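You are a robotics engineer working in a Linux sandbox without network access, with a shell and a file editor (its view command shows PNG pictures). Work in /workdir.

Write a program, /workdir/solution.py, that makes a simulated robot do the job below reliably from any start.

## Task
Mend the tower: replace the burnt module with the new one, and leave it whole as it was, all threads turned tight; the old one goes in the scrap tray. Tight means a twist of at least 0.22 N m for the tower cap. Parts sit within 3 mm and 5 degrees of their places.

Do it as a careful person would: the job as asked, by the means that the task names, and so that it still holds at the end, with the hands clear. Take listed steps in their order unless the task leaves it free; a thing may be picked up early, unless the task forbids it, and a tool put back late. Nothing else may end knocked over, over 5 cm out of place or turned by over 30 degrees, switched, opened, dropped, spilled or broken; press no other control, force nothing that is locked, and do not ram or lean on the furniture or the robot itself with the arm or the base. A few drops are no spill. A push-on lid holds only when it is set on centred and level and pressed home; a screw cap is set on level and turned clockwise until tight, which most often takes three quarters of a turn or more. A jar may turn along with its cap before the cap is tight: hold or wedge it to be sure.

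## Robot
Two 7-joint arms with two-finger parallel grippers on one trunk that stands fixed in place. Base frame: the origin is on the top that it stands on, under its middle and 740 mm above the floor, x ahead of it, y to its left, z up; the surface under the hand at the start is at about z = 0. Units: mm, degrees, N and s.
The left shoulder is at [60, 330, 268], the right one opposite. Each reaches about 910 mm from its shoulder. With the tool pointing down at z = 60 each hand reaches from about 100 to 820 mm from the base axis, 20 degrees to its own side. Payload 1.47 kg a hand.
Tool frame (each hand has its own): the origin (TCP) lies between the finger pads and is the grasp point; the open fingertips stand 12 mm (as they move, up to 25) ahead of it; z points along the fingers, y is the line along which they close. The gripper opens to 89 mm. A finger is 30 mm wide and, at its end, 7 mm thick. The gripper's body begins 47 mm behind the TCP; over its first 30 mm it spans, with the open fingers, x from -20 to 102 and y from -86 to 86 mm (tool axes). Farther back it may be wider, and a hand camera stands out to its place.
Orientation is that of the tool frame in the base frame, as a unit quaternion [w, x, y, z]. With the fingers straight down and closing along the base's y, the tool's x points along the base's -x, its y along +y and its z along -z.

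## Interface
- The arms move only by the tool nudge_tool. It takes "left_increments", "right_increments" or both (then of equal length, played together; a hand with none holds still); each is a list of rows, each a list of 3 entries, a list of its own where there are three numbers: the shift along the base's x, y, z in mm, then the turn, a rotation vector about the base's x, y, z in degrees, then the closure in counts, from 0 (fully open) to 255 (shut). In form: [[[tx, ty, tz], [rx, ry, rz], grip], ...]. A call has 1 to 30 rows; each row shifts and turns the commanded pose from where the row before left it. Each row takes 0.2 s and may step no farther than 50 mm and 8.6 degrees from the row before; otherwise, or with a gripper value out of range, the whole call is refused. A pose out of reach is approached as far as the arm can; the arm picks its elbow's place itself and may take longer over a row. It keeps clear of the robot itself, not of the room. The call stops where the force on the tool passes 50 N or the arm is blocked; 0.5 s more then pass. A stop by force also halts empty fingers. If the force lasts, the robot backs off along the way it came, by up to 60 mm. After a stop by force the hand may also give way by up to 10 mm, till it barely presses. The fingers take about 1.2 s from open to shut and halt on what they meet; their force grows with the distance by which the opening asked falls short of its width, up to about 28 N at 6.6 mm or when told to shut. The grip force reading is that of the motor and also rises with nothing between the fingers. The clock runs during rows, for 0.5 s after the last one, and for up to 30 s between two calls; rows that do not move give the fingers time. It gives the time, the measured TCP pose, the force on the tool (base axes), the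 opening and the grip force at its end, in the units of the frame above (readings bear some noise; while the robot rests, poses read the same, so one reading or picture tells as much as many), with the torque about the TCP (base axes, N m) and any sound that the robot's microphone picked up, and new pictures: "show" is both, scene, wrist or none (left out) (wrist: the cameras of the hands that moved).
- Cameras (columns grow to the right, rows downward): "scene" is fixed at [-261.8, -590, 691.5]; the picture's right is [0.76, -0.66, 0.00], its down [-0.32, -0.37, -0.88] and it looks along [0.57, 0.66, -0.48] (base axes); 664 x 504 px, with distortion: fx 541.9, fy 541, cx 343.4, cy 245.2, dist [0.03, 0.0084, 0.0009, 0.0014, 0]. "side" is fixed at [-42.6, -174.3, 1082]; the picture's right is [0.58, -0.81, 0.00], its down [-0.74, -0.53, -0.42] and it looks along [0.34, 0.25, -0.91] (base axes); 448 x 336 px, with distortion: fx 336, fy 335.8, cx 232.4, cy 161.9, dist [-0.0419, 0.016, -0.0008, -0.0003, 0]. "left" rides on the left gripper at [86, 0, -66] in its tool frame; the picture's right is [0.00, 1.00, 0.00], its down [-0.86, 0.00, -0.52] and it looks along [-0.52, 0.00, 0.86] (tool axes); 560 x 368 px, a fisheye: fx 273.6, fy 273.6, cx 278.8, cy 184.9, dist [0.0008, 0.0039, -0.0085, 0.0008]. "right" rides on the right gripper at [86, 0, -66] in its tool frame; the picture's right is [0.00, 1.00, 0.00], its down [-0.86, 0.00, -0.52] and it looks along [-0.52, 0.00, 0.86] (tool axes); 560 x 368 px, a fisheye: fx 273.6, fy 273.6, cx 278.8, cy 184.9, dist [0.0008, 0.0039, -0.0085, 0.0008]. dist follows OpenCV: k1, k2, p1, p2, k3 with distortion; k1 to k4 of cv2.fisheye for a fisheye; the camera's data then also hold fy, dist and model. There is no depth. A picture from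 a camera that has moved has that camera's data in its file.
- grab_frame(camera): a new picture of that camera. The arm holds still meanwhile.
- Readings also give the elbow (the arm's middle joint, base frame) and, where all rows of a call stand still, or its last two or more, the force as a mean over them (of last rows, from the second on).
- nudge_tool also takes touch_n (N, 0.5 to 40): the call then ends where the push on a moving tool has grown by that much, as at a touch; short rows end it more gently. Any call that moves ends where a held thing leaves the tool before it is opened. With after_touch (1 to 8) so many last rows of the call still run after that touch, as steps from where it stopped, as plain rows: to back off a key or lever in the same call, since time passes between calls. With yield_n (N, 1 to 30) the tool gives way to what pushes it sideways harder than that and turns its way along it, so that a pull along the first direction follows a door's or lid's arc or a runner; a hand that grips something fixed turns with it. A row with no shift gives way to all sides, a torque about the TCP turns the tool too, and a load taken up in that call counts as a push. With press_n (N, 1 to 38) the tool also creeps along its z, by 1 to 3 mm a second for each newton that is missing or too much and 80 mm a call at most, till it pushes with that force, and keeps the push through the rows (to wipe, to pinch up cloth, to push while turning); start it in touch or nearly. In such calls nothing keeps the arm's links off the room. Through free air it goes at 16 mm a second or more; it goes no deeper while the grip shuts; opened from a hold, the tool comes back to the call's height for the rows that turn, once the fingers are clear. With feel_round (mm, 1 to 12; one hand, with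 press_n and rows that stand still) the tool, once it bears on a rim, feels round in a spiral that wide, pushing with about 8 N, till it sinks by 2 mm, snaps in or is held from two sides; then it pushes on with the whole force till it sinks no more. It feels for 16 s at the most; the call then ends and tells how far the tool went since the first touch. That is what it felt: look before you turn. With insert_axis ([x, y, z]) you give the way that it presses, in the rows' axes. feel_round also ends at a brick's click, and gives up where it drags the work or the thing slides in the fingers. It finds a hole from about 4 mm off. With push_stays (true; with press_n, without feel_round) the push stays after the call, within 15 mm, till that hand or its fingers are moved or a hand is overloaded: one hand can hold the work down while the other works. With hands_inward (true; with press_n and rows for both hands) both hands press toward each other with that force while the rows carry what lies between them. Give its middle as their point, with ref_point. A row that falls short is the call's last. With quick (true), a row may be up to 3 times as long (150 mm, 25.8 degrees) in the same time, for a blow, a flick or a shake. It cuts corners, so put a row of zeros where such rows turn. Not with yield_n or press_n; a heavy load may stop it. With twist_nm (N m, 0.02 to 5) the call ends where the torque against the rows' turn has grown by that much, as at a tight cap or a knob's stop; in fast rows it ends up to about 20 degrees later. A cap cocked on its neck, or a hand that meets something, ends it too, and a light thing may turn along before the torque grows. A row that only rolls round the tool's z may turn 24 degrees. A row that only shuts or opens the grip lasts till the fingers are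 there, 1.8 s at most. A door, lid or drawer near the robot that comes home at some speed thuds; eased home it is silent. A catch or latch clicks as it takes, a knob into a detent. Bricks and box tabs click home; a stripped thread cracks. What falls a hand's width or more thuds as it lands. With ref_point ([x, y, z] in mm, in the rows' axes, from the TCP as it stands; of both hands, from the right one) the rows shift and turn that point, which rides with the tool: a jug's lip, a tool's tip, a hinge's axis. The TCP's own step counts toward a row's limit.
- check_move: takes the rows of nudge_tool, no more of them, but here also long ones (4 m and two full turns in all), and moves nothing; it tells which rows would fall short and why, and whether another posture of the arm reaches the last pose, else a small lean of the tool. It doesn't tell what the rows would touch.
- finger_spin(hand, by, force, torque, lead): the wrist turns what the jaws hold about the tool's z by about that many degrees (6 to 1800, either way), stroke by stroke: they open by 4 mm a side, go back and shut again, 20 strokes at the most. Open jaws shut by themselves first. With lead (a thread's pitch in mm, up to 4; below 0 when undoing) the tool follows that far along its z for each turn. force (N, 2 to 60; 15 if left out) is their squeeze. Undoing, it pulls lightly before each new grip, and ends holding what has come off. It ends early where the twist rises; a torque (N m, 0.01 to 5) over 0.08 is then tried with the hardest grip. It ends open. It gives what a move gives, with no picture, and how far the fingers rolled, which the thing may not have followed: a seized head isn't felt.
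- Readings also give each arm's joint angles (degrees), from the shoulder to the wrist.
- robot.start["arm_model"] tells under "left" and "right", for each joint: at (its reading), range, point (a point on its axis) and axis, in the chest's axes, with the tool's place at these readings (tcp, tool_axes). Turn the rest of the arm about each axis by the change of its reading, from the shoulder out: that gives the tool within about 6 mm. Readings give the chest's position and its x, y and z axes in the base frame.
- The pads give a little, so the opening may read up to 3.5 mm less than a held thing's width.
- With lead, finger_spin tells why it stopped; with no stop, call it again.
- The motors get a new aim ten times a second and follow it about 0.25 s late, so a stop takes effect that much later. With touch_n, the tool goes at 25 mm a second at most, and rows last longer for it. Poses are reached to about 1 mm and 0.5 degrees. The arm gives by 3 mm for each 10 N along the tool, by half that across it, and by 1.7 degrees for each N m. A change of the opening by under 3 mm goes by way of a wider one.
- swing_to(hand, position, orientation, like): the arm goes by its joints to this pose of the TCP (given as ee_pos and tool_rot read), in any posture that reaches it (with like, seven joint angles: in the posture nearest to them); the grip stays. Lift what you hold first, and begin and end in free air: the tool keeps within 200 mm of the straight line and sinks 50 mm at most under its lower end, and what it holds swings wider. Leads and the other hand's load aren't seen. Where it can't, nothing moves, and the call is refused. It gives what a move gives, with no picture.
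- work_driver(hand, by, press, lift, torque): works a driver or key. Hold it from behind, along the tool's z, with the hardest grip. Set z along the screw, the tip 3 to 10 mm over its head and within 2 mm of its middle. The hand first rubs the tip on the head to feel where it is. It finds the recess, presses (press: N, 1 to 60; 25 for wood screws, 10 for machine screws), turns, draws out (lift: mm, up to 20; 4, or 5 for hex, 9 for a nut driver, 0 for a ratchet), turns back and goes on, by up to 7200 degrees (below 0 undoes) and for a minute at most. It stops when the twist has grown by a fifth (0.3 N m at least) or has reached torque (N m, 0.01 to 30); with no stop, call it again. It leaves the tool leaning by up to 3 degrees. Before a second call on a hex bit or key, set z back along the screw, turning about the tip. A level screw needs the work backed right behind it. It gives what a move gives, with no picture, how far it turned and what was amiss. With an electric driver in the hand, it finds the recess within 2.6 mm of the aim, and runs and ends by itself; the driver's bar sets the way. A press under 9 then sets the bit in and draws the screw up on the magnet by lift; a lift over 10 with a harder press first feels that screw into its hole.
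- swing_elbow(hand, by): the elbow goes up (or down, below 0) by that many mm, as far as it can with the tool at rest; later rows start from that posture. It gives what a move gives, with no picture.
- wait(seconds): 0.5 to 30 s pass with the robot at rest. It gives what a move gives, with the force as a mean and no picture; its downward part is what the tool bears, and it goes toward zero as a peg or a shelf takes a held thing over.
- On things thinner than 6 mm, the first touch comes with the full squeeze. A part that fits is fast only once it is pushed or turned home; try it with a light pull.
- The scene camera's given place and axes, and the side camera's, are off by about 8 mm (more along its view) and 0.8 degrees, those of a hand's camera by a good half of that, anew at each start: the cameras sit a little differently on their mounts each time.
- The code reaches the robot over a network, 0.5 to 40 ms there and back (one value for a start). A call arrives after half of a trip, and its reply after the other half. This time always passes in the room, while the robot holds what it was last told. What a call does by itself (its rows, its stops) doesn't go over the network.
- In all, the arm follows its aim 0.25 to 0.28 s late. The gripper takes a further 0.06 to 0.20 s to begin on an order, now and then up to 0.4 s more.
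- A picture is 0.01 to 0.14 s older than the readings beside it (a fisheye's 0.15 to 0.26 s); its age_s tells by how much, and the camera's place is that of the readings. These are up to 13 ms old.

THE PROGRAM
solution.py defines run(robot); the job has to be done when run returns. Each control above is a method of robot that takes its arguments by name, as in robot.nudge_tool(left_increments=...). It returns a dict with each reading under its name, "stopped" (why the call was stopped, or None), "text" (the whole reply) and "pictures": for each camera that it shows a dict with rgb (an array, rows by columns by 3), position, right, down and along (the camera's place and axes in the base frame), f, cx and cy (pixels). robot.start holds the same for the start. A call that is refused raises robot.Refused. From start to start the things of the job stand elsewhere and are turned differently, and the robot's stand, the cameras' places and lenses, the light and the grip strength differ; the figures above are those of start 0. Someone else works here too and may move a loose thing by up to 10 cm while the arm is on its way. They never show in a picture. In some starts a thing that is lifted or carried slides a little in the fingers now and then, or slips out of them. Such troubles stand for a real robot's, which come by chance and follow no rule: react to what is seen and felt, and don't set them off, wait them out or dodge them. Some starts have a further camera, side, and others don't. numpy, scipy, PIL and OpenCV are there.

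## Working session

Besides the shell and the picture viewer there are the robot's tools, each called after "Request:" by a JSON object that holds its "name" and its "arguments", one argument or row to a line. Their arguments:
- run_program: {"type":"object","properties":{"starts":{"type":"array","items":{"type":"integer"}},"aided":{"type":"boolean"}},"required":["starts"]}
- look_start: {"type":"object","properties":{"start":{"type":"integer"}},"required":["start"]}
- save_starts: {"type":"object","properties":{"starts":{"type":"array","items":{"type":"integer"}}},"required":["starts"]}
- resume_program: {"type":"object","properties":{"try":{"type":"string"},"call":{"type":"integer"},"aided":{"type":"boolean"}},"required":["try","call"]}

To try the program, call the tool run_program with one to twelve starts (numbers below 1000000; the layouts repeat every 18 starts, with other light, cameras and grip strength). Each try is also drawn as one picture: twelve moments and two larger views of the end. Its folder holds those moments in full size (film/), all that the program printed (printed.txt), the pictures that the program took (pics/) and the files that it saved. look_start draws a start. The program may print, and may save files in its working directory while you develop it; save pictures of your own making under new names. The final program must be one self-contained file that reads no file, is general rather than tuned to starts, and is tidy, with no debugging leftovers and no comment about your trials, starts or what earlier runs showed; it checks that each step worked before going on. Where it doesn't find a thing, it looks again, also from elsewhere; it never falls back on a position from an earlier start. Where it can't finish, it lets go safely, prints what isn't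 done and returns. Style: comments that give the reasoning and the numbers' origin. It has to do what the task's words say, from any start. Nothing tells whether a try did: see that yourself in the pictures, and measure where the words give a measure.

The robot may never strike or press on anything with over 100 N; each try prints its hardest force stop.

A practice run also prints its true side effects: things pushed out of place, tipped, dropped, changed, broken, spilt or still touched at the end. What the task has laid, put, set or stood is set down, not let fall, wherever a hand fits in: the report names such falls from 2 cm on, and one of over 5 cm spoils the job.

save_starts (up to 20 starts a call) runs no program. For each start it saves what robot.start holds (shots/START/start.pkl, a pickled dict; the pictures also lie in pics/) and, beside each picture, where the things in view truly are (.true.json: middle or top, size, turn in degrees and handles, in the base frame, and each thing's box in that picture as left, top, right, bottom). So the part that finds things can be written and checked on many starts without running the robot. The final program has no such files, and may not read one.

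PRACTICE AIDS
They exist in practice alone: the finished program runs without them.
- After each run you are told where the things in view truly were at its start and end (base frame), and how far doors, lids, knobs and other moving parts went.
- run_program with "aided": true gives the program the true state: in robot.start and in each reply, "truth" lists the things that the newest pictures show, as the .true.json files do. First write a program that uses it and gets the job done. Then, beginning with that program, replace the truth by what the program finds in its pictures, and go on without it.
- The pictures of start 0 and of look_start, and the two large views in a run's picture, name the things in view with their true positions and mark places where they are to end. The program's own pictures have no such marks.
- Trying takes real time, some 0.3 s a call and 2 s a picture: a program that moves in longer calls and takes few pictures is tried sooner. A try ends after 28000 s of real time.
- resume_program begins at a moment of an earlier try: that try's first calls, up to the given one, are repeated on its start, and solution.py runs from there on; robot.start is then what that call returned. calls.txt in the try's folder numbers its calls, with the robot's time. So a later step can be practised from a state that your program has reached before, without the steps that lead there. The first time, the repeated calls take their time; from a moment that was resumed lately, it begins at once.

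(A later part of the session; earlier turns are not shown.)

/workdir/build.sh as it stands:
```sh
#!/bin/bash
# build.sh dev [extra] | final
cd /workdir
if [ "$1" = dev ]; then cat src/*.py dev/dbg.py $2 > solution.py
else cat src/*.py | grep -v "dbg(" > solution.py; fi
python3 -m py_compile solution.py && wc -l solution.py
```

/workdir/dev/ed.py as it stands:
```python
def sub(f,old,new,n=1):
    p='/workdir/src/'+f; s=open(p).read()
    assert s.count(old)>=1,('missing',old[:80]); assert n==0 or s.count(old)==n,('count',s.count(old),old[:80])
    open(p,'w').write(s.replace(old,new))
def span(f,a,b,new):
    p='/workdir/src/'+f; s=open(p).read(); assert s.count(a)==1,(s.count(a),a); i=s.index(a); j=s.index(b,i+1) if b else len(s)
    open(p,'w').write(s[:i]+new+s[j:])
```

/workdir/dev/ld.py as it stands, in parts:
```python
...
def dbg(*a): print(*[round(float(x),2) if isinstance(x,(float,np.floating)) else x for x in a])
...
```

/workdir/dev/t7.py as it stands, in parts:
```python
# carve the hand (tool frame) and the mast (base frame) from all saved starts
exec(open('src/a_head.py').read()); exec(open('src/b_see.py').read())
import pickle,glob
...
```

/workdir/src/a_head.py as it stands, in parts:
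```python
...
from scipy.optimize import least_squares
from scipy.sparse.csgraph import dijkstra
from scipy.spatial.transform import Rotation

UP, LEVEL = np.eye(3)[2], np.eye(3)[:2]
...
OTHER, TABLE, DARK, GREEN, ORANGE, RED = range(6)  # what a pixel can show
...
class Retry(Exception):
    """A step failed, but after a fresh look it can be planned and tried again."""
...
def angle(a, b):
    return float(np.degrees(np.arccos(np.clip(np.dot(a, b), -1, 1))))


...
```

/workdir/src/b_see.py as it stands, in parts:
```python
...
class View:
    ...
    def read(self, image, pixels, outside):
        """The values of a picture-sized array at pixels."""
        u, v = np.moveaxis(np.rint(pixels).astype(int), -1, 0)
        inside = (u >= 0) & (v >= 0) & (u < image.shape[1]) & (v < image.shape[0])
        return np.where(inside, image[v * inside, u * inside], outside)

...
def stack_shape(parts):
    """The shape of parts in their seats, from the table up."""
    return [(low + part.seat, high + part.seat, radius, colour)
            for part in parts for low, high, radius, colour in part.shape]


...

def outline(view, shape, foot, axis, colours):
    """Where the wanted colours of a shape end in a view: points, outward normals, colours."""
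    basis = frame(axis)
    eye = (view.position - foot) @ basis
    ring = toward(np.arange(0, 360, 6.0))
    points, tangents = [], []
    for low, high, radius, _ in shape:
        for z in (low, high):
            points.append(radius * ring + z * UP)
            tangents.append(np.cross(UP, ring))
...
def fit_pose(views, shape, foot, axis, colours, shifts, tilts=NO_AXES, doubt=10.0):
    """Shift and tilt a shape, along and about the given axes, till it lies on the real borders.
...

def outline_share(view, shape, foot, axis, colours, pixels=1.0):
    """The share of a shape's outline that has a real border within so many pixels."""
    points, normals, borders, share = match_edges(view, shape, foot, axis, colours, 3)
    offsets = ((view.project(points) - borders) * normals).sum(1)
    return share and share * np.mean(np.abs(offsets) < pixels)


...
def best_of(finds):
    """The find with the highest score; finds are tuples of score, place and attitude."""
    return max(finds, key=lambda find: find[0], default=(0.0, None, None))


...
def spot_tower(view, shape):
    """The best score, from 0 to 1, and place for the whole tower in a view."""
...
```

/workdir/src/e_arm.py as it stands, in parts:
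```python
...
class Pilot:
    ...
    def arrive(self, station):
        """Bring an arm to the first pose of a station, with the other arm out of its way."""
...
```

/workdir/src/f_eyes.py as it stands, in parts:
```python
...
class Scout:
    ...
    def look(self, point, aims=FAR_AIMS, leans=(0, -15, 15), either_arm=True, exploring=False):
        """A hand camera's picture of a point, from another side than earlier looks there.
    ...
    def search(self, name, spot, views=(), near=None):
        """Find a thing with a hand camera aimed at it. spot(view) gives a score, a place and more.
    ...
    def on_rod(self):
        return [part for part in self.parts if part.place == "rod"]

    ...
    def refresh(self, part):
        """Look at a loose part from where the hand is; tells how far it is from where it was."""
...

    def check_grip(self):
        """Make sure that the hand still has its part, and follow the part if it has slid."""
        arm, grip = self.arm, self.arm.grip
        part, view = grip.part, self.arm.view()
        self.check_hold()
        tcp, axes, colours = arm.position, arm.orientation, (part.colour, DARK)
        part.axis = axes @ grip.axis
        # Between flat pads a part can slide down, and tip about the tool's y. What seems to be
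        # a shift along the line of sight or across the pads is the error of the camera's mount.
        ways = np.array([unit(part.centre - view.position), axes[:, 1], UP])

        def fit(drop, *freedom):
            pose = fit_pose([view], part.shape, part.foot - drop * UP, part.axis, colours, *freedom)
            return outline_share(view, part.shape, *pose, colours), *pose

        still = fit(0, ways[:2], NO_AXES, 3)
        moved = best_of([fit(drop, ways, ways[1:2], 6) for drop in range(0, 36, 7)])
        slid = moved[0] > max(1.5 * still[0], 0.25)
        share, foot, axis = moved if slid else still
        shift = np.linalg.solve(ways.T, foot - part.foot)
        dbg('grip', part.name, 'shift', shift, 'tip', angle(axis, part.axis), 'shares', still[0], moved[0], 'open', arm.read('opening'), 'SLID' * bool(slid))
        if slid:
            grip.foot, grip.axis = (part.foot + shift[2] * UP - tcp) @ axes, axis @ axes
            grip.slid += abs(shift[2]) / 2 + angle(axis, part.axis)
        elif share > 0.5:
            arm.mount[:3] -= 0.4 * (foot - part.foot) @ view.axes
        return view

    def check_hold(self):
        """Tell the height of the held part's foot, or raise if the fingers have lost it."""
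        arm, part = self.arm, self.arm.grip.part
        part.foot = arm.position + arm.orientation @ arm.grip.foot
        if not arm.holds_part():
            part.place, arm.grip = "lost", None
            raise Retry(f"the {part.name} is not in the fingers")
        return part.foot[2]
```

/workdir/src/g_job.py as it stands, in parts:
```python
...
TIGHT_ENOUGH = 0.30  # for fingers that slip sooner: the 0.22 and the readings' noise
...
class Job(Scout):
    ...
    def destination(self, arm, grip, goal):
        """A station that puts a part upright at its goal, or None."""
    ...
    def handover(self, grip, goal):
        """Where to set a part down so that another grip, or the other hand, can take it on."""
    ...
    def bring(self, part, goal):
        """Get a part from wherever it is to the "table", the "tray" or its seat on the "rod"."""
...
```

```bash
cd /workdir && cat src/g_job.py
```

```text
# ------------------------------------------------------------------------------ the job

TIGHT = 0.38         # well over the 0.22 N m asked, and short of where the fingers slip (0.55)
TIGHT_ENOUGH = 0.30  # for fingers that slip sooner: the 0.22 and the readings' noise
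CAP_LOOSE = THREAD_TURNS * THREAD_PITCH  # how high over its seat the cap rests before it bites
STROKE_STEP = 30.0  # degrees between the poses at which a turning stroke is checked for room


@dataclass
class Grip:
    """How a part sits in a hand: its foot and axis in the tool frame."""
    part: Part
    foot: np.ndarray
    axis: np.ndarray
    slid: float = 0.0  # since it was taken: degrees tipped and half the mm slid

    @classmethod
    def planned(cls, part, lean, tilt=0):
        """The grip of a hand with some lean on a part that rests with some tilt."""
        # Shut on a part, the fingertips reach 23 mm below the TCP, a leaning one's corner 27.5.
        # They must stay above the part's foot, and an upright palm above the rod.
        rise, ahead = 28.5, lean / 8
        if not lean and not tilt:
            rise = np.clip(PALM_STOP + 4 - part.seat, 26.0, 36.0)
        if tilt == 90:
            ahead = -rise if lean else -part.height / 2
        to_tool = hand_axes(0.0, lean).T
        return cls(part, to_tool @ [ahead, 0, part.rest(tilt) - rise],
                   to_tool @ turn([0, tilt, 0]) @ UP)

    @property
    def lean(self):
        """The hand's lean that would hold the part upright."""
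        return (np.degrees(np.arctan2(-self.axis[0], -self.axis[2])) + 100) % 360 - 100

    @property
    def tilt(self):
        """The least tilt that the part can be set down with; it settles from 15 degrees off."""
        return int(np.clip(90 * np.ceil((self.lean - MOST_LEAN - 15) / 90), 0, 180))

    def hand_axes(self, heading, tilt):
        return hand_axes(heading, min(self.lean - tilt, MOST_LEAN))

    @property
    def balls(self):
        half = self.part.height / 2
        return np.array([[*(self.foot + half * self.axis), np.hypot(RADIUS, half)]])


class Job(Scout):
    """Moves the parts about."""
    tight = False  # whether the cap has been screwed home

    # -------------------------------------------------------------------------- planning

    def station(self, arm, grip, place, feet, costs=0.0, tilt=0, heading=None):
        """How an arm can go straight down with a grip till the foot is at one of some points."""
        part = grip.part
        if place == "rod" and part is self.cap:
            return self.stroke_station(arm, grip) if abs(grip.lean) < 5 else None
        if place == "rod" and grip.lean < LEAN - 6 and feet[0][2] + grip.foot[2] < PALM_STOP:
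            return None
        headings = np.arange(0, 360, 10.0 if len(feet) == 1 else 30.0)
        if heading is not None:
            headings = np.array([heading])
        orientations = np.tile(grip.hand_axes(headings, tilt), (len(feet), 1, 1))
        lowest = np.repeat(feet, len(headings), 0) - orientations @ grip.foot
        depth = ROD_TOP + 35 - feet[0][2] if place == "rod" else 65
        lifts = np.linspace(depth, 0, 2 + int(depth / 35))[:, None] * UP
        return self.pilot.plan(
            arm, lowest[:, None] + lifts, np.repeat(orientations[:, None], len(lifts), 1),
            np.repeat(np.broadcast_to(costs, len(feet)), len(headings)),
            ignored=(part, "rod") if place == "rod" else (part,))

    def stroke_station(self, arm, grip):
        """Down onto the cap and clockwise from there, for as long a stroke as there is room."""
        headings, stations = np.arange(0, 360, 10.0), []
        for sweep in (240, 180, 120, 90, 60):
            turns = np.r_[0, np.arange(0, sweep + 1, STROKE_STEP), sweep]
            heights = np.r_[ROD_TOP + 35, np.full(len(turns) - 2, self.cap.seat), ROD_TOP + 35]
            positions = self.room.tower + (heights + grip.foot[2])[:, None] * UP
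            orientations = np.stack([hand_axes(headings - turned) for turned in turns], 1)
            stations.append(self.pilot.plan(arm, np.tile(positions, (len(headings), 1, 1)),
                                            orientations, 180 / sweep, ignored=("rod",)))
            if stations[-1] and stations[-1].cost < 5:
                break
        return cheapest(stations)

    def free_spots(self, near, count):
        """Places of bare table with room round them, the best first, and what each costs."""
        room = self.room
        cells = FLOOR[::10, ::10].reshape(-1, 3)
        spaces = [ndimage.distance_transform_edt(room.bare)[::10, ::10].ravel() * CELL,
                  box_distance(cells - room.tray, room.tray_yaw)]
        spaces += [flat_distance(cells, middle) - radius for middle, radius, _ in room.posts(())]
        space = np.min(spaces, axis=0)
        costs = flat_distance(cells, near) / 200 + np.maximum(80 - space, 0) / 20
        # Near its base an arm is cramped, and a leaning hand needs room behind the new module.
        shy = [(arm.shoulder, 220) for arm in self.arms] + [(self.new.foot, 160)]
        costs += sum(np.maximum(radius - flat_distance(cells, point), 0) / 60 for point, radius in shy)
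        best = [i for i in np.argsort(costs) if space[i] > RADIUS + 15][:count]
        if not best:
            raise Trouble("there is no free place on the table")
        return cells[best], costs[best]

    def destination(self, arm, grip, goal):
        """A station that puts a part upright at its goal, or None."""
        room = self.room
        if grip.tilt:
            return None
        if goal == "rod":
            return self.station(arm, grip, goal, [at_height(room.tower, grip.part.seat)])
        if goal == "tray":  # the middle, or 20 mm from it
            offsets = np.vstack([np.zeros(3), 20 * toward(room.tray_yaw + np.arange(0, 360, 90.0))])
            return self.station(arm, grip, goal, room.tray + TRAY_FLOOR * UP + offsets,
                                [0, 1, 1, 1, 1])
        return self.station(arm, grip, goal, *self.free_spots(grip.part.foot, 16))

    def ways(self, part, tilt):
        """The arms and grips that a part can be taken with, the arm at work first.

        A fallen part is taken leaning far back: leaning forward then rights it by 90 degrees.
        """
        return [(arm, Grip.planned(part, lean, tilt))
                for arm in (self.arm, self.pilot.other(self.arm))
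                for lean in ((LEAN - 90, 0) if tilt else (0, LEAN))]

    def choose_arm(self):
        """Begin with the arm that has the least trouble with the hardest places."""
        def trouble(arm):
            low = Grip.planned(self.new, LEAN)
            stations = [self.destination(arm, Grip.planned(self.cap, 0), "rod"),
                        self.destination(arm, low, "rod"), self.destination(arm, low, "tray"),
                        self.station(arm, low, "table", [self.new.foot])]
            dbg('arm', arm.side, [s and round(s.cost, 1) for s in stations])
            return sum(min(station.cost, worst) if station else worst
                       for station, worst in zip(stations, (30, 30, 7, 7)))
        self.arm = min(self.arms, key=trouble)

    def handover(self, grip, goal):
        """Where to set a part down so that another grip, or the other hand, can take it on."""
        part, tilt, stations = grip.part, grip.tilt, []
        ways = self.ways(part, tilt)
        onward = [(arm, after) for arm, after in ways
                  if after.tilt < tilt or self.destination(arm, after, goal)]
        spots, costs = self.free_spots(part.foot, 60)
        for index in (*range(6), *range(6, len(spots), 4))[:len(spots)]:
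            feet = [spots[index] + part.rest(tilt) * UP]
            there = cheapest([self.station(*way, "table", feet, costs[index], tilt)
                              for way in (onward or ways)[:3]])
            if there:
                stations.append(self.station(self.arm, grip, "table", feet, there.cost, tilt,
                                             there.heading if tilt == 90 else None))
                if stations[-1] and stations[-1].cost < 8:
                    break
        return cheapest(stations)

    # -------------------------------------------------------------------------- handling

    def persist(self, step, *arguments):
        """Run a step; after a setback free the hands and try afresh, another way if there is one."""
        for _ in range(15):
            try:
                return step(*arguments)
            except Retry as setback:
                print(f"Trying again: {setback}.")
                self.pilot.shunned += filter(None, [self.pilot.latest])
                self.free_hands()
        raise Trouble("fifteen attempts at one step failed")

    def free_hands(self):
        with suppress(Retry):
            if self.arm.grip:
                self.check_hold()
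        for arm in self.arms:
            if not arm.grip and arm.closure == SHUT:
                arm.set_fingers(AJAR)
            arm.rise()
            if not arm.grip:
                arm.set_fingers(OPEN)

    def give_up(self):
        """Leave nothing in a hand: set it on a free place, or failing that, where the hand is."""
        with suppress(Trouble):
            if self.arm.grip:
                self.persist(self.bring, self.arm.grip.part, "table")
        if self.arm.grip:
            self.arm.lower(self.arm.position[2])
            self.arm.grip = None
        self.free_hands()

    def bring(self, part, goal):
        """Get a part from wherever it is to the "table", the "tray" or its seat on the "rod"."""
        for _ in range(12):
            if part.place == "lost":
                self.find_again(part)
            if part.place == "hand":
                self.put(goal)
            elif part.place != goal or goal == "rod" and not self.seated(part):
                self.take(part, goal)
            else:
                return
        raise Retry(f"the {part.name} has been moved about without getting there")

    def seated(self, part):
        return self.tight if part is self.cap else abs(part.foot[2] - part.seat) < 2.5

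    def take(self, part, goal):
        """Pick a part up, if possible in a way that also serves to put it where it is to go."""
        options, heading = [], azimuth_of(part.axis) if part.tilt == 90 else None
        for arm, grip in self.ways(part, part.tilt):
            station = self.station(arm, grip, part.place, [part.foot], 0, part.tilt, heading)
            if station:
                onward = self.destination(arm, grip, goal)
                options.append((station.cost + (onward.cost if onward else 12) + grip.lean / LEAN
                                + 2 * (arm is not self.arm), station, grip))
                dbg('way', part.name, arm.side, grip.lean, station.cost, onward and onward.cost)
                if options[-1][0] < 9:  # good enough
                    break
        if not options:
            self.explore(part.foot)  # it may be only unseen space that is in the way
            raise Retry(f"no hand can get at the {part.name}")
        _, station, grip = min(options, key=lambda option: option[0])
        arm = self.arm = station.arm
        if arm.mount is None:
            self.calibrate(part)
            return
        self.pilot.arrive(station)
        if part is self.cap and part.place == "rod":
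            self.unscrew(station, grip)
        else:
            self.grasp(station.orientations[0], grip)
        self.check_hold()
        stopped = arm.rise()
        self.check_hold()
        if stopped:
            raise Retry(f"the {part.name} caught as it was lifted")

    def grasp(self, orientation, grip):
        arm, part = self.arm, grip.part
        loose = part.place != "rod"
        if loose and self.refresh(part) > 10:
            raise Retry(f"the {part.name} has moved")
        foot, axis = part.foot, part.axis  # a picture from above places it best
        target = foot - orientation @ grip.foot
        arm.settle(at_height(target, arm.clear_height - 15), orientation, 1.5)
        if arm.lower(arm.position[2] - target[2]):
            raise Retry(f"the hand met something on its way down to the {part.name}")
        if loose and self.refresh(part) > 5:
            raise Retry(f"the {part.name} has moved")
        arm.settle(target, orientation, 0.5)
        # The pads centre the part and stand it along themselves; the rest stays as it was.
        grip.foot = (foot - arm.position) @ arm.orientation * [1, 0, 1]
        grip.axis = unit(axis @ arm.orientation * [1, 0, 1])
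        arm.set_fingers(SHUT)
        arm.grip, part.place = grip, "hand"

    def put(self, goal):
        """Carry the held part to its goal, or to a place on the table from which it can go on."""
        grip, room = self.arm.grip, self.room
        self.check_grip()
        askew = goal == "rod" and grip.slid > (3 if grip.part is self.cap else 6)
        station = None if askew else self.destination(self.arm, grip, goal)
        if station is None:
            station, goal = self.handover(grip, goal), "table"
        if station is None:
            raise Retry(f"there is no place in reach for the {grip.part.name}")
        foot, slid = station.positions[-1] + station.orientations[-1] @ grip.foot, grip.slid
        self.pilot.arrive(station)
        view = self.check_grip()
        if grip.slid > slid + 3:  # the plan no longer fits
            return
        if goal == "tray":
            score, middle, _ = spot_tray(view)
            dbg('tray', score, middle, room.tray)
            if score < 0.3 or flat_distance(middle, room.tray) > 15:
                self.find_tray()
                if flat_distance(foot, room.tray) > 22:
                    return
                self.pilot.arrive(station)
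        orientation = grip.hand_axes(station.heading, grip.tilt)
        if goal != "rod":
            self.set_down(foot, orientation)
        elif grip.part is self.cap:
            self.screw_on(station, orientation)
        else:
            self.slide_on(orientation)

    def set_down(self, foot, orientation):
        arm, part = self.arm, self.arm.grip.part
        arm.settle(foot + 50 * UP - orientation @ arm.grip.foot, orientation, 2.0)
        touched = arm.lower(self.check_hold() - foot[2], beyond=8, touch=4)
        dbg('set down', part.name, self.check_hold(), arm.read('ft_force'))
        if self.check_hold() > foot[2] + 6 or not touched:
            self.room.bare &= flat_distance(FLOOR, foot) > 10
            raise Retry(f"the {part.name} did not come to rest at the height expected")
        self.note_part(part, part.foot, turn(arm.grip.tilt * orientation[:, 1]) @ UP)
        arm.grip = None
        self.free_hands()
        self.refresh(part)

    def find_rod(self, orientation, depth):
        """Lower the held part over the rod's tip till its foot is down to a height.

        The bore leaves about 1 mm of play; with a greater error the hand feels for it.
        """
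        arm, part = self.arm, self.arm.grip.part
        arm.settle(at_height(self.room.tower, ROD_TOP + 3) - orientation @ arm.grip.foot, orientation)
        dbg(self.check_hold(), 'over rod', part.foot - self.room.tower)
        arm.lower(0, beyond=self.check_hold() - depth + 6, touch=4)
        dbg(self.check_hold(), 'on rod', part.foot - self.room.tower, arm.read('ft_force'))
        for _ in range(2):
            if self.check_hold() > depth:
                arm.play([np.zeros(6)] * 2, press_n=6, feel_round=5, insert_axis=[0, 0, -1])
                dbg(self.check_hold(), 'felt', part.foot - self.room.tower, self.rig.reading['text'][-300:])
        if self.check_hold() > depth:
            arm.grip.slid = np.inf  # so it is set down and taken anew
            raise Retry(f"the {part.name} did not go over the rod")

    def slide_on(self, orientation):
        arm, part = self.arm, self.arm.grip.part
        self.find_rod(orientation, 113)  # a bore that is off catches at 127 or, less so, at 118
        line = arm.position
        for _ in range(6):
            arm.lower(self.check_hold() - part.seat, beyond=6, touch=5)
            dbg(self.check_hold(), 'slide', part.foot - self.room.tower, arm.read('ft_force'), self.rig.reading['stopped'])
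            if self.check_hold() < part.seat + 2:
                break
            arm.go(at_height(line, arm.position[2] + 2))  # it binds: ease it and go on
        if self.check_hold() > part.seat + 8:
            arm.grip.slid = np.inf
            raise Retry(f"the {part.name} does not slide down the rod")
        self.leave_on_rod(part)

    def leave_on_rod(self, part):
        """Let go and see how high the part sits, before the hand moves and its errors change."""
        self.arm.set_fingers(OPEN)
        self.arm.grip, part.place = None, "lost"
        self.spot_on_rod(self.arm.view(), part)
        self.arm.rise()

    # -------------------------------------------------------------------------- the thread

    def regrip_cap(self, orientation, back):
        """Let go of the cap, turn back, and take it again, centred."""
        arm, cap = self.arm, self.cap
        arm.set_fingers(AJAR)
        arm.roll(back)
        arm.settle(cap.foot + Grip.planned(cap, 0).foot[2] * UP, orientation, 0.7)
        arm.set_fingers(SHUT)
        if not arm.holds_part():
            cap.place = "lost"
            raise Retry("the cap is not in the fingers")

    def unscrew(self, station, grip):
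        """Turn the cap anticlockwise stroke by stroke, till a light pull lifts it."""
        arm, cap, sweep = self.arm, self.cap, STROKE_STEP * (len(station.positions) - 3)
        self.tight = False
        if arm.lower(arm.position[2] - cap.foot[2] - grip.foot[2]):
            raise Retry("the hand met something on its way down to the cap")
        turned, free = sweep, cap.seat + CAP_LOOSE + 0.1
        for _ in range(int(360 * (THREAD_TURNS + 3) / sweep)):
            self.regrip_cap(station.orientations[-1], -turned)
            turned = arm.roll(sweep, THREAD_PITCH)
            cap.foot[2] = min(cap.foot[2] + turned / 360 * THREAD_PITCH, free)
            dbg('undo', turned, cap.foot[2], arm.position, arm.read('ft_force'), arm.posture)
            if cap.foot[2] >= free and not arm.go(arm.position + 14 * UP, pace=1.5, touch_n=8):
                arm.grip, cap.place = grip, "hand"
                return
        raise Trouble("the cap does not come off")

    def screw_on(self, station, orientation):
        """Set the cap on its thread and turn it clockwise, stroke by stroke, till it is tight."""
        arm, cap, sweep = self.arm, self.cap, STROKE_STEP * (len(station.positions) - 3)
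        idle = arm.twist(4)
        self.find_rod(orientation, cap.seat + CAP_LOOSE + 2)
        arm.grip, cap.place, cap.axis = None, "rod", UP
        cap.foot = at_height(self.room.tower, cap.seat + CAP_LOOSE)
        total = turned = 0.0
        snug = False
        while total < 360 * (THREAD_TURNS + 2) and not self.tight:
            if total:
                self.regrip_cap(station.orientations[0], turned)
            if snug:
                turned = self.tighten(idle)
            else:
                turned = arm.roll(-sweep, THREAD_PITCH, twist_nm=0.15)
            snug = self.rig.reading["stopped"] or arm.twist() - idle > 0.15
            total += max(turned, 5)
            cap.foot[2] = max(cap.seat + CAP_LOOSE - total / 360 * THREAD_PITCH, cap.seat)
            dbg('do up', turned, total, arm.twist() - idle, arm.position, arm.read('ft_force'), self.rig.reading['stopped'])
        self.leave_on_rod(cap)
        # A cap that binds early, or stands high, is cocked; it comes off again for a fresh start.
        self.tight &= total > 360 * (THREAD_TURNS - 1) and cap.foot[2] < cap.seat + 2.5

    def tighten(self, idle):
        """Turn the snug cap on in small steps till it is tight; tells how far the hand turned.

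        The twist grows by 0.016 N m a degree. A clamped hand trembles, so single readings fall
        short; but none can be higher than what the thread resists with. Two high ones are proof.
        """
        turned, twists = 0.0, [0.0, 0.0]
        while turned < 55 and len(twists) < 15 and sorted(twists)[-2] < TIGHT:
            turned += self.arm.roll(-5)
            twists.append(self.arm.twist() - idle)
        dbg('twists', np.array(twists[2:]))
        self.tight = sorted(twists)[-2] > TIGHT_ENOUGH
        return turned


def run(robot):
    job = Job(robot)
    steps = [("find the tower, the new module and the scrap tray", job.survey),
             ("choose an arm", job.choose_arm),
             ("unscrew the cap", job.bring, job.cap, "table"),
             ("take off the red module", job.bring, job.red, "table"),
             ("take off the orange module", job.bring, job.orange, "table"),
             ("put the burnt module in the scrap tray", job.bring, job.burnt, "tray"),
             ("fit the new module", job.bring, job.new, "rod"),
             ("put the orange module back", job.bring, job.orange, "rod"),
             ("put the red module back", job.bring, job.red, "rod"),
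             ("screw the cap on tight", job.bring, job.cap, "rod")]
    for index, (_, *step) in enumerate(steps):
        try:
            dbg('==', steps[index][0])
            job.persist(*step)
        except Trouble as trouble:
            job.give_up()
            print(f"Stopped: {trouble}. Not done: {'; '.join(name for name, *_ in steps[index:])}.")
            return
    print("The tower is mended.")
```

```bash
cd /workdir; cat dev/dbg.py dev/ld.py dev/t12.py dev/lg.sh dev/ed.py dev/ih.py; ls runs
```

```text
# ---- development only
import pickle as _pk, time as _time, traceback as _tb
np.set_printoptions(suppress=True, precision=2, linewidth=200)
_S = {'t': 0, 'n': 0, 'calls': 0, 'truth': None}
def dbg(*a):
    with open('log.txt', 'a') as f:
        print(f"[{_S['calls']} {_S['t']:.0f}s]", *[round(float(x), 2) if isinstance(x, (float, np.floating)) else x for x in a], file=f)
class _Spy:
    def __init__(s, r): s._r = r; s.start = r.start; s.Refused = r.Refused
    def __getattr__(s, name):
        def f(**kw):
            _S['calls'] += 1
            try: r = getattr(s._r, name)(**kw)
            except s.Refused as x:
                dbg('REFUSED', name, *([kw['hand'], np.round(kw['position']), np.round(kw['like'])] if name == 'swing_to' else [str(kw)[:200], x])); _S['refused'] = kw; raise
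            _S['t'] = r.get('time_s', _S['t'])
            if r.get('truth'): _S['truth'] = r['truth']
            st = r.get('stopped')
            if st and 'as was asked' not in st and 'amount asked' not in st: dbg('STOP', name, st)
            if 'short' in r['text'] or 'out of reach' in r['text']: dbg('SHORT', name, [l for l in r['text'].split('\n') if 'short' in l or 'out of reach' in l])
            for l in r['text'].split('\n'):
                if 'sound' in l or 'heard' in l or 'thud' in l: dbg('SOUND', l)
            if name == 'swing_to':
                e = np.abs(np.array(r[kw['hand'] + '_joint angles']) - kw['like']).max()
                dbg('  swing', kw['hand'], np.round(kw['position']), np.round(kw['like']), 'off %.0f' % e if e > 4 else '')
            return r
        return f
_view = Arm.view
def _v(self):
    v = _view(self)
    _pk.dump(dict(call=_S['calls'], side=self.side, given=v.given, mount=self.mount, tcp=self.position, R=self.orientation, truth=_S['truth'],
                  grip=self.grip and (self.grip.part.name, self.grip.foot, self.grip.axis, None)), open('views.pkl', 'ab'))
    return v
Arm.view = _v
_print = print
def print(*a, **k):
    _print(*a, **k)
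    if 'file' not in k: dbg('PRINT', *a)
_run = run
_init = Job.__init__
def _i(self, r): _init(self, r); _S['job'] = self
Job.__init__ = _i
def run(robot):
    t0 = _time.time(); c0 = _time.process_time()
    try: _run(_Spy(robot))
    finally:
        r = _S['job'].room
        _pk.dump(dict(bare=r.bare, explained=r.explained, unseen=np.packbits(r.unseen), inside=r.inside, tower=r.tower, tray=r.tray, tray_yaw=r.tray_yaw), open('room.pkl', 'wb'))
        _print('sim %.0f s, %d calls, real %.0f s, cpu %.0f s' % (_S['t'], _S['calls'], _time.time() - t0, _time.process_time() - c0))
import os as _os, json as _js, copy as _cp
_persist = Job.persist
def _state(j):
    r = j.room
    return dict(parts=[dict(p.__dict__) for p in j.parts], tight=j.tight, arm=j.arms.index(j.arm), looks=j.looks,
                arms=[dict(mount=a.mount, closure=a.closure, clear_height=a.clear_height) for a in j.arms],
                room={k: getattr(r, k) for k in ('tower', 'tray', 'tray_yaw', 'inside', 'bare', 'explained', 'unseen')})
def _p(self, step, *a):
    if _S.get('depth'): return _persist(self, step, *a)
    _S['step'] = _S.get('step', -1) + 1
    if _S['step'] < _S.get('from', 0): return
    _pk.dump(dict(_state(self), step=_S['step'], start=_S['start']), open(f"state_{_S['step']}_{_S['calls']}.pkl", 'wb'))
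    _S['depth'] = 1
    try: return _persist(self, step, *a)
    finally: _S['depth'] = 0
Job.persist = _p
def _i(self, r):
    res = globals().get('RESUME')
    if res:
        st = _pk.load(open(res, 'rb')); now = r.start; r.start = st['start']
    _S['start'] = r.start
    _init(self, r); _S['job'] = self
    if res:
        self.rig.call('wait', seconds=0.5); _S['from'] = st['step']; _S['calls'] += int(res.split('_')[-1][:-4])
        for p, d in zip(self.parts, st['parts']): p.__dict__.update(d)
        for p, d in zip(self.arms, st['arms']): p.__dict__.update(d)
        self.room.__dict__.update(st['room']); self.tight, self.arm, self.looks = st['tight'], self.arms[st['arm']], st['looks']
Job.__init__ = _i
_hold = Job.check_hold
def _h(self):
    z = _hold(self); p = self.arm.grip.part
    for t in _S['truth'] or []:
        if p.name in t['name'] and _S.get('lt') != _S['calls']:
            _S['lt'] = _S['calls']; ax = self.arm.orientation @ self.arm.grip.axis
            e = np.array(t['centre']) - p.foot - ax * (p.height / 2 + .3)
            if np.abs(e).max() > 1.2 or abs(t.get('tilt', 0) - angle(ax, UP)) > 2: dbg('   TRUTH-model', e, 'tilt', t.get('tilt'), angle(ax, UP))
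    return z
Job.check_hold = _h
_note = Job.note_part
def _n(self, p, foot, axis):
    _note(self, p, foot, axis)
    for t in _S['truth'] or []:
        if p.name in t['name']: dbg('   TRUTH-seen', p.name, np.array(t['centre']) - p.centre, 'tilt', t.get('tilt'), p.tilt)
Job.note_part = _n
def _ri(self, msg):
    Exception.__init__(self, msg); dbg('RETRY', msg); j = _S.get('job')
    if j and _S.setdefault('dumps', 0) < 12:
        _S['dumps'] += 1; st = _state(j); g = j.arm.grip; l = j.pilot.latest
        _pk.dump(dict(st, start=_S['start'], reading={k: v for k, v in j.rig.reading.items() if k != 'pictures'}, route=_S.get('route'), refused=_S.get('refused'),
                      grip=g and (j.parts.index(g.part), g.foot, g.axis), latest=l and (j.arms.index(l.arm), l.positions, l.orientations, l.postures, l.cost)), open(f"retry_{_S['calls']}.pkl", 'wb'))
Retry.__init__ = _ri
_route = Pilot.route
def _r(self, arm, goal, obstacles=NO_BALLS):
    _S['route'] = self.arms.index(arm), goal, obstacles
    return _route(self, arm, goal, obstacles)
Pilot.route = _r
import glob,pickle,sys,json,time
for _f in sorted(glob.glob('/workdir/src/*.py')): exec(compile(open(_f).read(),_f,'exec'))
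np.set_printoptions(suppress=True,precision=2,linewidth=200)
def start(s): return pickle.load(open(f'/workdir/shots/{s}/start.pkl','rb'))
def truth(s):
    T={}
    for k in (s,s%18,s%18+18):
      for f in glob.glob(f'/workdir/shots/{k}/pics/*.true.json'):
        for t in json.load(open(f))['things']: T[t['name']]=t
    if 'scrap tray' not in T: T['scrap tray']=dict(centre=T['scrap']['top'],yaw=T['scrap']['yaw'])
    return T
def dbg(*a): print(*[round(float(x),2) if isinstance(x,(float,np.floating)) else x for x in a])
def pic(f):
    p=json.load(open(f.replace('.png','.json'))); p=p.get('camera',p) if isinstance(p.get('camera'),dict) else p; p['rgb']=cv2.imread(f)[:,:,::-1]; return p
PAL=np.uint8([[255,255,255],[200,120,60],[0,0,0],[0,200,0],[0,160,255],[0,0,255]])
def wrist_views(run):
    out=[]; fs=sorted(f for f in glob.glob(f'{run}/pics/*.png') if ('left' in f or 'right' in f) and '/000_' not in f)
    with open(f'{run}/views.pkl','rb') as h:
        while True:
            try: out.append(pickle.load(h))
            except EOFError: break
    fs=fs[len(fs)-len(out):]
    D={}
    for m,f in zip(out,fs): m["file"]=f; D[m["call"]]=m
    return D
def mview(m):
    v=View(pic(m['file'])); v.given=m['given']; v.remount(np.zeros(6) if m['mount'] is None else m['mount']); return v
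class Fake:
    class Refused(Exception): pass
def load_job(run,state=None,final=True):
    fs=sorted(glob.glob(f'{run}/state_*'),key=lambda f:int(f.split('_')[-2]))
    st=pickle.load(open(fs[-1 if state is None else state],'rb')); r=Fake(); r.start=st['start']; j=Job(r)
    for p, d in zip(j.parts, st['parts']): p.__dict__.update(d)
    for p, d in zip(j.arms, st['arms']): p.__dict__.update(d)
    j.room.__dict__.update(st['room'])
    if final:
        R=pickle.load(open(f'{run}/room.pkl','rb')); R['unseen']=np.unpackbits(R['unseen']).reshape(j.room.unseen.shape)>0; j.room.__dict__.update(R)
    return j
def room_image(room,k=2):
    room.update()
    h=(room.field<=0).sum(2)*8; im=cv2.cvtColor(np.uint8(np.clip(cv2.resize(h.astype(np.float32),None,fx=2,fy=2,interpolation=0),0,255)),cv2.COLOR_GRAY2BGR); im[room.bare,0]=200
    cv2.drawContours(im,cv2.findContours(np.uint8(room.explained),cv2.RETR_LIST,1)[0],-1,(0,0,255))
    return cv2.resize(im[::-1,::-1],None,fx=k,fy=k,interpolation=0)
def load_retry(f):
    st=pickle.load(open(f,'rb')); r=Fake(); r.start=st['start']; j=Job(r)
    for p, d in zip(j.parts, st['parts']): p.__dict__.update(d)
    for p, d in zip(j.arms, st['arms']): p.__dict__.update(d)
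    j.room.__dict__.update(st['room']); j.rig.reading=st['reading']; j.arm=j.arms[st['arm']]; j.looks=st['looks']
    if st['grip']: j.arm.grip=Grip(j.parts[st['grip'][0]],*st['grip'][1:])
    if st['latest']: j.pilot.latest=Station(j.arms[st['latest'][0]],*st['latest'][1:])
    j.last_route=st['route']; j.refused=st.get('refused')
    return j
def fake_moves(j):
    """swings only change the readings"""
    j.rig.reading=dict(j.rig.reading)
    def swing(self,goal):
        tcp,tool=self.forward(goal[None])[:2]; r=self.rig.reading
        r[self.side+'_joint angles']=goal; r[self.side+'_ee_pos']=tcp[0]; r[self.side+'_tool_rot']=np.roll(Rotation.from_matrix(tool[0]).as_quat(),1); j.swings=getattr(j,'swings',0)+1
    Arm.swing=swing; Arm.can_follow=lambda *a:True
def why(j,arm,q,load=NO_BALLS,ignored=()):
    p=j.pilot; postures=np.atleast_2d(q); balls = arm.balls(postures, load)
    link = np.r_[arm.link_of, np.full(balls.shape[1] - len(arm.link_of), 7)]
    padded = balls + np.outer((link == 3) | (link == 4), [0, 0, 0, 20])
    return np.c_[p.room.clearance(padded[:, link > 2], ignored), gap_between(balls[:, link > 1], p.fixtures(arm)), gap_between(balls[:, link > 1], p.standing(p.other(arm))),
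       gap_between(balls[:, link == 7], balls[:, link < 6]), gap_between(balls[:, (link == 5) | (link == 6)], balls[:, link < 3]), arm.forward(postures)[1][:,2,2]*100, arm.forward(postures)[0]].round()
# replay check_grip on in-hand pictures
exec(open('dev/ld.py').read())
for run in sys.argv[1:]:
    j=load_job(run); W=wrist_views(run); mounts={}; n=0
    for c,m in W.items():
        if not m['grip']: continue
        n+=1
        if n>24: break
        arm=j.arm=j.arms[m['side']=='right']; part=[p for p in j.parts if p.name==m['grip'][0]][0]
        arm.mount=mounts.setdefault(m['side'],m['mount'].copy()); g=Grip(part,*m['grip'][1:3]); arm.grip=Grip.planned(part,LEAN if g.lean>15 else 0)
        j.rig.reading={m['side']+'_ee_pos':m['tcp'],m['side']+'_tool_rot':np.roll(Rotation.from_matrix(m['R']).as_quat(),1),m['side']+'_opening':49}
        arm.view=lambda: mview(dict(m,mount=arm.mount)); print(c,m['side'][0],end=' '); t=time.time(); j.check_grip()
    print(time.time()-t)
#!/bin/bash
# short log: run [pattern to drop]
grep -v "swing\|undo\|PRINT Trying\|${2:-zzzz}" /workdir/runs/$1/log.txt | sed 's/np.float64//g; s/array//g; s/  */ /g' | cut -c1-${W:-150}
def sub(f,old,new,n=1):
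    p='/workdir/src/'+f; s=open(p).read()
    assert s.count(old)>=1,('missing',old[:80]); assert n==0 or s.count(old)==n,('count',s.count(old),old[:80])
    open(p,'w').write(s.replace(old,new))
def span(f,a,b,new):
    p='/workdir/src/'+f; s=open(p).read(); assert s.count(a)==1,(s.count(a),a); i=s.index(a); j=s.index(b,i+1) if b else len(s)
    open(p,'w').write(s[:i]+new+s[j:])
# in-hand pictures with planned (yellow) and pictured (magenta) outlines: run calls...
exec(open('dev/ld.py').read())
run=sys.argv[1]; W=wrist_views(run); ims=[]
for c in sys.argv[2:]:
    m=W[int(c)]; v=mview(m); im=cv2.resize(np.uint8(255*(v.rgb[:,:,::-1]/255)**0.7),None,fx=2,fy=2,interpolation=cv2.INTER_CUBIC)
    name,foot,axis,pict=m['grip']; col=DARK if name=='cap' else {'re':RED,'or':ORANGE}.get(name[:2],GREEN); p=Part(name,col,0)
    for (f,a),cc in [((foot,axis),(0,255,255))]+([(pict[:2],(255,0,255))] if pict else []):
        P,_,_=outline(v,p.shape,m['tcp']+m['R']@f,m['R']@a,(col,DARK))
        for q in v.project(P): cv2.circle(im,tuple(np.int32(q*2+1)),1,cc,-1)
    ims.append(im[100:600,260:860])
while len(ims)%3: ims.append(ims[0]*0)
cv2.imwrite('v/m.png',np.vstack([np.hstack(ims[i:i+3]) for i in range(0,len(ims),3)]))
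002_start13
004_start3
005_start3
006_start3
007_start3
008_start3
009_start0
009_start23
009_start24
011_start3
012_start13
012_start3
012_start7
012_start8
013_start13
013_start7
014_start13
014_start7
015_start13
015_start7
016_start7
```

```bash
cd /workdir && time python3 dev/t12.py runs/015_start7 runs/015_start13 runs/014_start7 2>&1 | cut -c1-150
```

```text
105 r grip cap shift [-0.34 -0.2  -2.03] tip 2.23 shares 0.09 0.35 open 49.0 SLID
110 r grip cap shift [-0.83 -0.36 -2.03] tip 3.09 shares 0.31 0.64 open 49.0 SLID
125 r grip red module shift [-0.81 -0.26  0.  ] tip 0.0 shares 0.38 0.55 open 49.0 
131 r grip red module shift [-0.77 -0.1  -0.  ] tip 0.0 shares 0.5 0.62 open 49.0 
153 r grip orange module shift [-1.46 -0.34  0.  ] tip 0.0 shares 0.61 0.63 open 49.0 
158 r grip orange module shift [-1.05 -0.16  0.  ] tip 0.0 shares 0.7 0.69 open 49.0 
192 l grip burnt module shift [ 2.06 -0.13 -1.57] tip 2.07 shares 0.12 0.53 open 49.0 SLID
198 l grip burnt module shift [ 1.84 -0.32 -1.69] tip 1.95 shares 0.12 0.51 open 49.0 SLID
220 l grip new module shift [ 1.68 -0.28 -0.99] tip 1.3 shares 0.16 0.56 open 49.0 SLID
225 l grip new module shift [ 2.11 -0.2  -0.92] tip 1.5 shares 0.19 0.63 open 49.0 SLID
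250 l grip orange module shift [ 1.5  -0.24 -0.65] tip 1.32 shares 0.23 0.55 open 49.0 SLID
255 l grip orange module shift [ 0.82 -0.24 -0.73] tip 0.65 shares 0.21 0.67 open 49.0 SLID
278 l grip red module shift [ 1.86 -0.09 -1.6 ] tip 1.92 shares 0.15 0.62 open 49.0 SLID
283 l grip red module shift [ 1.2  -0.07 -1.55] tip 1.51 shares 0.18 0.63 open 49.0 SLID
310 r grip cap shift [ 0.94 -0.06 -0.81] tip 2.75 shares 0.39 0.62 open 49.0 SLID
317 r grip cap shift [ 2.79 -0.02 -0.  ] tip 0.0 shares 0.37 0.46 open 49.0 
0.2663075923919678
223 l grip cap shift [-2.41  0.14 -3.09] tip 3.29 shares 0.24 0.59 open 49.0 SLID
229 l grip cap shift [-2.25  0.12 -2.98] tip 3.49 shares 0.3 0.7 open 49.0 SLID
248 l grip red module shift [-2.89  0.07 -0.  ] tip 0.0 shares 0.55 0.6 open 49.0 
254 l grip red module shift [-1.51 -0.07 -0.  ] tip 0.0 shares 0.58 0.67 open 49.0 
273 l grip orange module shift [ 1.86 -0.02 -0.  ] tip 0.0 shares 0.51 0.68 open 49.0 
286 l grip orange module shift [ 1.14  0.06 -0.  ] tip 0.0 shares 0.6 0.75 open 49.0 
338 r grip burnt module shift [ 1.02 -0.04 -0.69] tip 1.24 shares 0.11 0.46 open 49.0 SLID
346 r grip burnt module shift [ 1.06 -0.07 -0.68] tip 1.27 shares 0.14 0.56 open 49.0 SLID
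350 r grip burnt module shift [ 1.83  0.02 -0.69] tip 1.31 shares 0.17 0.49 open 49.0 SLID
352 r grip burnt module shift [ 1.81  0.03 -0.7 ] tip 1.35 shares 0.17 0.48 open 49.0 SLID
355 r grip burnt module shift [ 1.79  0.02 -0.69] tip 1.32 shares 0.17 0.48 open 49.0 SLID
358 r grip burnt module shift [ 1.79  0.03 -0.7 ] tip 1.32 shares 0.16 0.48 open 49.0 SLID
361 r grip burnt module shift [ 1.79  0.03 -0.7 ] tip 1.33 shares 0.16 0.48 open 49.0 SLID
372 r grip burnt module shift [ 1.25 -0.17 -0.59] tip 1.46 shares 0.14 0.53 open 49.0 SLID
397 r grip new module shift [-0.02  0.01 -1.18] tip 0.6 shares 0.19 0.44 open 49.0 SLID
403 r grip new module shift [ 0.18  0.01 -1.08] tip 0.9 shares 0.16 0.7 open 49.0 SLID
434 r grip orange module shift [  0.82  -0.19 -25.98] tip 1.12 shares 0.05 0.75 open 49.0 SLID
442 r grip orange module shift [  0.43  -0.28 -26.24] tip 0.6 shares 0.03 0.71 open 49.0 SLID
464 r grip orange module shift [  0.24  -0.13 -25.54] tip 0.74 shares 0.05 0.69 open 49.0 SLID
469 r grip orange module shift [  0.57  -0.16 -25.37] tip 1.32 shares 0.08 0.75 open 49.0 SLID
474 r grip orange module shift [  0.44  -0.12 -25.35] tip 1.09 shares 0.1 0.77 open 49.0 SLID
478 r grip orange module shift [  0.28  -0.01 -25.52] tip 0.53 shares 0.08 0.81 open 49.0 SLID
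483 r grip orange module shift [  0.21  -0.06 -25.51] tip 0.38 shares 0.09 0.83 open 49.0 SLID
487 r grip orange module shift [  0.06  -0.09 -25.49] tip 0.35 shares 0.07 0.78 open 49.0 SLID
0.29853034019470215
0.47136545181274414
real	0m12.343s
user	0m12.253s
sys	0m0.207s
```

```bash
cd /workdir && cat > /tmp/e.py <<'EOF'
exec(open('/workdir/dev/ed.py').read())
span('f_eyes.py','    def check_grip(self):','    def check_hold(self):','''    def has_slid(self, view):
        """Whether the hand's view shows its part elsewhere than thought; the grip then follows."""
        self.check_hold()
        grip, tcp, axes = self.arm.grip, self.arm.position, self.arm.orientation
        part, colours, found = grip.part, (grip.part.colour, DARK), []
        # Between flat pads a part can slide, mostly down, and tip about the tool's y.
        for drop in range(0, 36, 7):
            pose = fit_pose([view], part.shape, part.foot - drop * UP, part.axis, colours,
                            axes.T, axes.T[1:2], doubt=6)
            found.append((outline_share(view, part.shape, *pose, colours), *pose))
        share, foot, axis = best_of(found)
        # What is left of the mount's error makes a part seem up to 3 mm and 3 degrees off.
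        slid = share > 0.3 and max(np.linalg.norm(foot - part.foot), angle(axis, part.axis)) > 6
        dbg('grip', part.name, 'shift', (foot - part.foot) @ axes, 'tip', angle(axis, part.axis), 'share', share, 'open', self.arm.read('opening'), 'SLID' * bool(slid))
        if slid:
            grip.foot, grip.axis, grip.slid = (foot - tcp) @ axes * [1, 0, 1], axis @ axes, True
        return slid

''')
sub('f_eyes.py','''        part.foot = arm.position + arm.orientation @ arm.grip.foot
        if not''','''        part.foot = arm.position + arm.orientation @ arm.grip.foot
        part.axis = arm.orientation @ arm.grip.axis
        if not''')
sub('g_job.py','''    slid: float = 0.0  # since it was taken: degrees tipped and half the mm slid''','''    slid: bool = False  # then it is not known well enough to go over the rod''')
span('g_job.py','''        self.check_grip()
        askew''','''        if goal == "tray":
            score''','''        self.has_slid(self.arm.view())
        station = None if goal == "rod" and grip.slid else self.destination(self.arm, grip, goal)
        if station is None:
            station, goal = self.handover(grip, goal), "table"
        if station is None:
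            raise Retry(f"there is no place in reach for the {grip.part.name}")
        foot = station.positions[-1] + station.orientations[-1] @ grip.foot
        self.pilot.arrive(station)
        view = self.arm.view()
        if self.has_slid(view):  # the plan no longer fits
            return
''')
sub('g_job.py','arm.grip.slid = np.inf','arm.grip.slid = True',2)
sub('g_job.py','beyond=8, touch=4)','beyond=11, touch=4)')
sub('g_job.py','> foot[2] + 6 or not touched','> foot[2] + 11 or not touched')
sub('b_see.py','''colours, pixels=1.0):
    """The share of a shape's outline that has a real border within so many pixels."""''','''colours):
    """The share of a shape's outline that has a real border within a pixel."""''')
sub('b_see.py','np.abs(offsets) < pixels)','np.abs(offsets) < 1)')
sub('a_head.py','from scipy.sparse.csgraph import dijkstra\n','')
EOF
python3 /tmp/e.py && sed -i 's/j.check_grip()/j.has_slid(arm.view())/' dev/t12.py && python3 dev/t12.py runs/015_start7 runs/015_start13 2>&1 | cut -c1-150
```

```text
105 r grip cap shift [ 0.24 -0.18  1.8 ] tip 2.24 share 0.35 open 49.0 
110 r grip cap shift [ 0.64 -0.32  1.46] tip 3.09 share 0.64 open 49.0 
125 r grip red module shift [ 0.06 -0.23 -0.01] tip 1.61 share 0.55 open 49.0 
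131 r grip red module shift [ 0.   -0.09 -0.03] tip 1.47 share 0.62 open 49.0 
153 r grip orange module shift [ 1.01 -0.26 -1.27] tip 1.09 share 0.63 open 49.0 
158 r grip orange module shift [ 1.11 -0.22 -1.29] tip 0.92 share 0.69 open 49.0 
192 l grip burnt module shift [-0.69 -0.07  2.72] tip 2.07 share 0.53 open 49.0 
198 l grip burnt module shift [-0.53 -0.26  2.71] tip 1.95 share 0.51 open 49.0 
220 l grip new module shift [-0.72 -0.23  1.99] tip 1.27 share 0.57 open 49.0 
225 l grip new module shift [-1.08 -0.13  2.21] tip 1.5 share 0.63 open 49.0 
250 l grip orange module shift [-0.76 -0.2   1.56] tip 1.32 share 0.55 open 49.0 
255 l grip orange module shift [-0.23 -0.22  1.18] tip 0.65 share 0.66 open 49.0 
278 l grip red module shift [-0.52 -0.04  2.62] tip 1.92 share 0.62 open 49.0 
283 l grip red module shift [-0.17 -0.03  2.21] tip 1.55 share 0.62 open 49.0 
310 r grip cap shift [ 0.27 -0.27  0.55] tip 2.75 share 0.62 open 49.0 
317 r grip cap shift [ 0.18 -0.18  0.51] tip 2.6 share 0.47 open 49.0 
0.23391079902648926
223 l grip cap shift [1.72 0.07 1.4 ] tip 3.3 share 0.59 open 49.0 
229 l grip cap shift [1.66 0.06 1.41] tip 3.49 share 0.7 open 49.0 
248 l grip red module shift [ 1.77 -0.06 -1.75] tip 1.07 share 0.6 open 49.0 
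254 l grip red module shift [ 1.66 -0.16 -1.66] tip 1.05 share 0.67 open 49.0 
273 l grip orange module shift [ 0.56 -0.05 -1.6 ] tip 0.91 share 0.68 open 49.0 
286 l grip orange module shift [ 0.47  0.01 -1.56] tip 1.03 share 0.75 open 49.0 
338 r grip burnt module shift [-0.41 -0.06  1.24] tip 1.24 share 0.46 open 49.0 
346 r grip burnt module shift [-0.45 -0.09  1.27] tip 1.27 share 0.56 open 49.0 
350 r grip burnt module shift [-0.82 -0.14  1.54] tip 1.31 share 0.49 open 49.0 
352 r grip burnt module shift [-0.81 -0.14  1.53] tip 1.35 share 0.48 open 49.0 
355 r grip burnt module shift [-0.79 -0.14  1.52] tip 1.31 share 0.48 open 49.0 
358 r grip burnt module shift [-0.78 -0.14  1.52] tip 1.32 share 0.48 open 49.0 
361 r grip burnt module shift [-0.79 -0.14  1.52] tip 1.33 share 0.48 open 49.0 
372 r grip burnt module shift [-0.64 -0.19  1.3 ] tip 1.47 share 0.53 open 49.0 
397 r grip new module shift [0.63 0.01 0.98] tip 0.61 share 0.44 open 49.0 
403 r grip new module shift [ 0.44 -0.    1.03] tip 0.9 share 0.7 open 49.0 
434 r grip orange module shift [13.23 -0.1  22.51] tip 1.12 share 0.75 open 49.0 SLID
442 r grip orange module shift [13.8  -0.23 22.3 ] tip 0.5 share 0.71 open 49.0 SLID
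464 r grip orange module shift [13.38 -0.19 21.79] tip 0.74 share 0.69 open 49.0 SLID
469 r grip orange module shift [12.97 -0.11 21.91] tip 1.32 share 0.75 open 49.0 SLID
474 r grip orange module shift [13.04 -0.07 21.82] tip 1.1 share 0.77 open 49.0 SLID
478 r grip orange module shift [13.32 -0.03 21.82] tip 0.53 share 0.81 open 49.0 SLID
483 r grip orange module shift [13.41 -0.04 21.74] tip 0.38 share 0.83 open 49.0 SLID
487 r grip orange module shift [13.5   0.   21.63] tip 0.35 share 0.78 open 49.0 SLID
0.22855544090270996
```

```bash
cd /workdir && cat > /tmp/e.py <<'EOF'
exec(open('/workdir/dev/ed.py').read())
sub('g_job.py','''        self.tight = sorted(twists)[-2] > TIGHT_ENOUGH
        return turned
''','''        self.tight = sorted(twists)[-2] > TIGHT_ENOUGH
        return turned

    def inspect(self):
        """Step back, which clears the hands, and see that all is still where it belongs."""
        self.bring(self.burnt, "tray")
        self.look(self.burnt.centre)
        self.refresh(self.burnt)
        self.bring(self.burnt, "tray")
        shape = stack_shape(self.on_rod())
        self.search("whole tower", lambda view: spot_tower(view, shape), near=self.room.tower)
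''')
sub('g_job.py','''job.bring, job.cap, "rod")]''','''job.bring, job.cap, "rod"),
             ("look the finished work over", job.inspect)]''')
EOF
python3 /tmp/e.py && ./build.sh dev
```

```text
1843 solution.py
```

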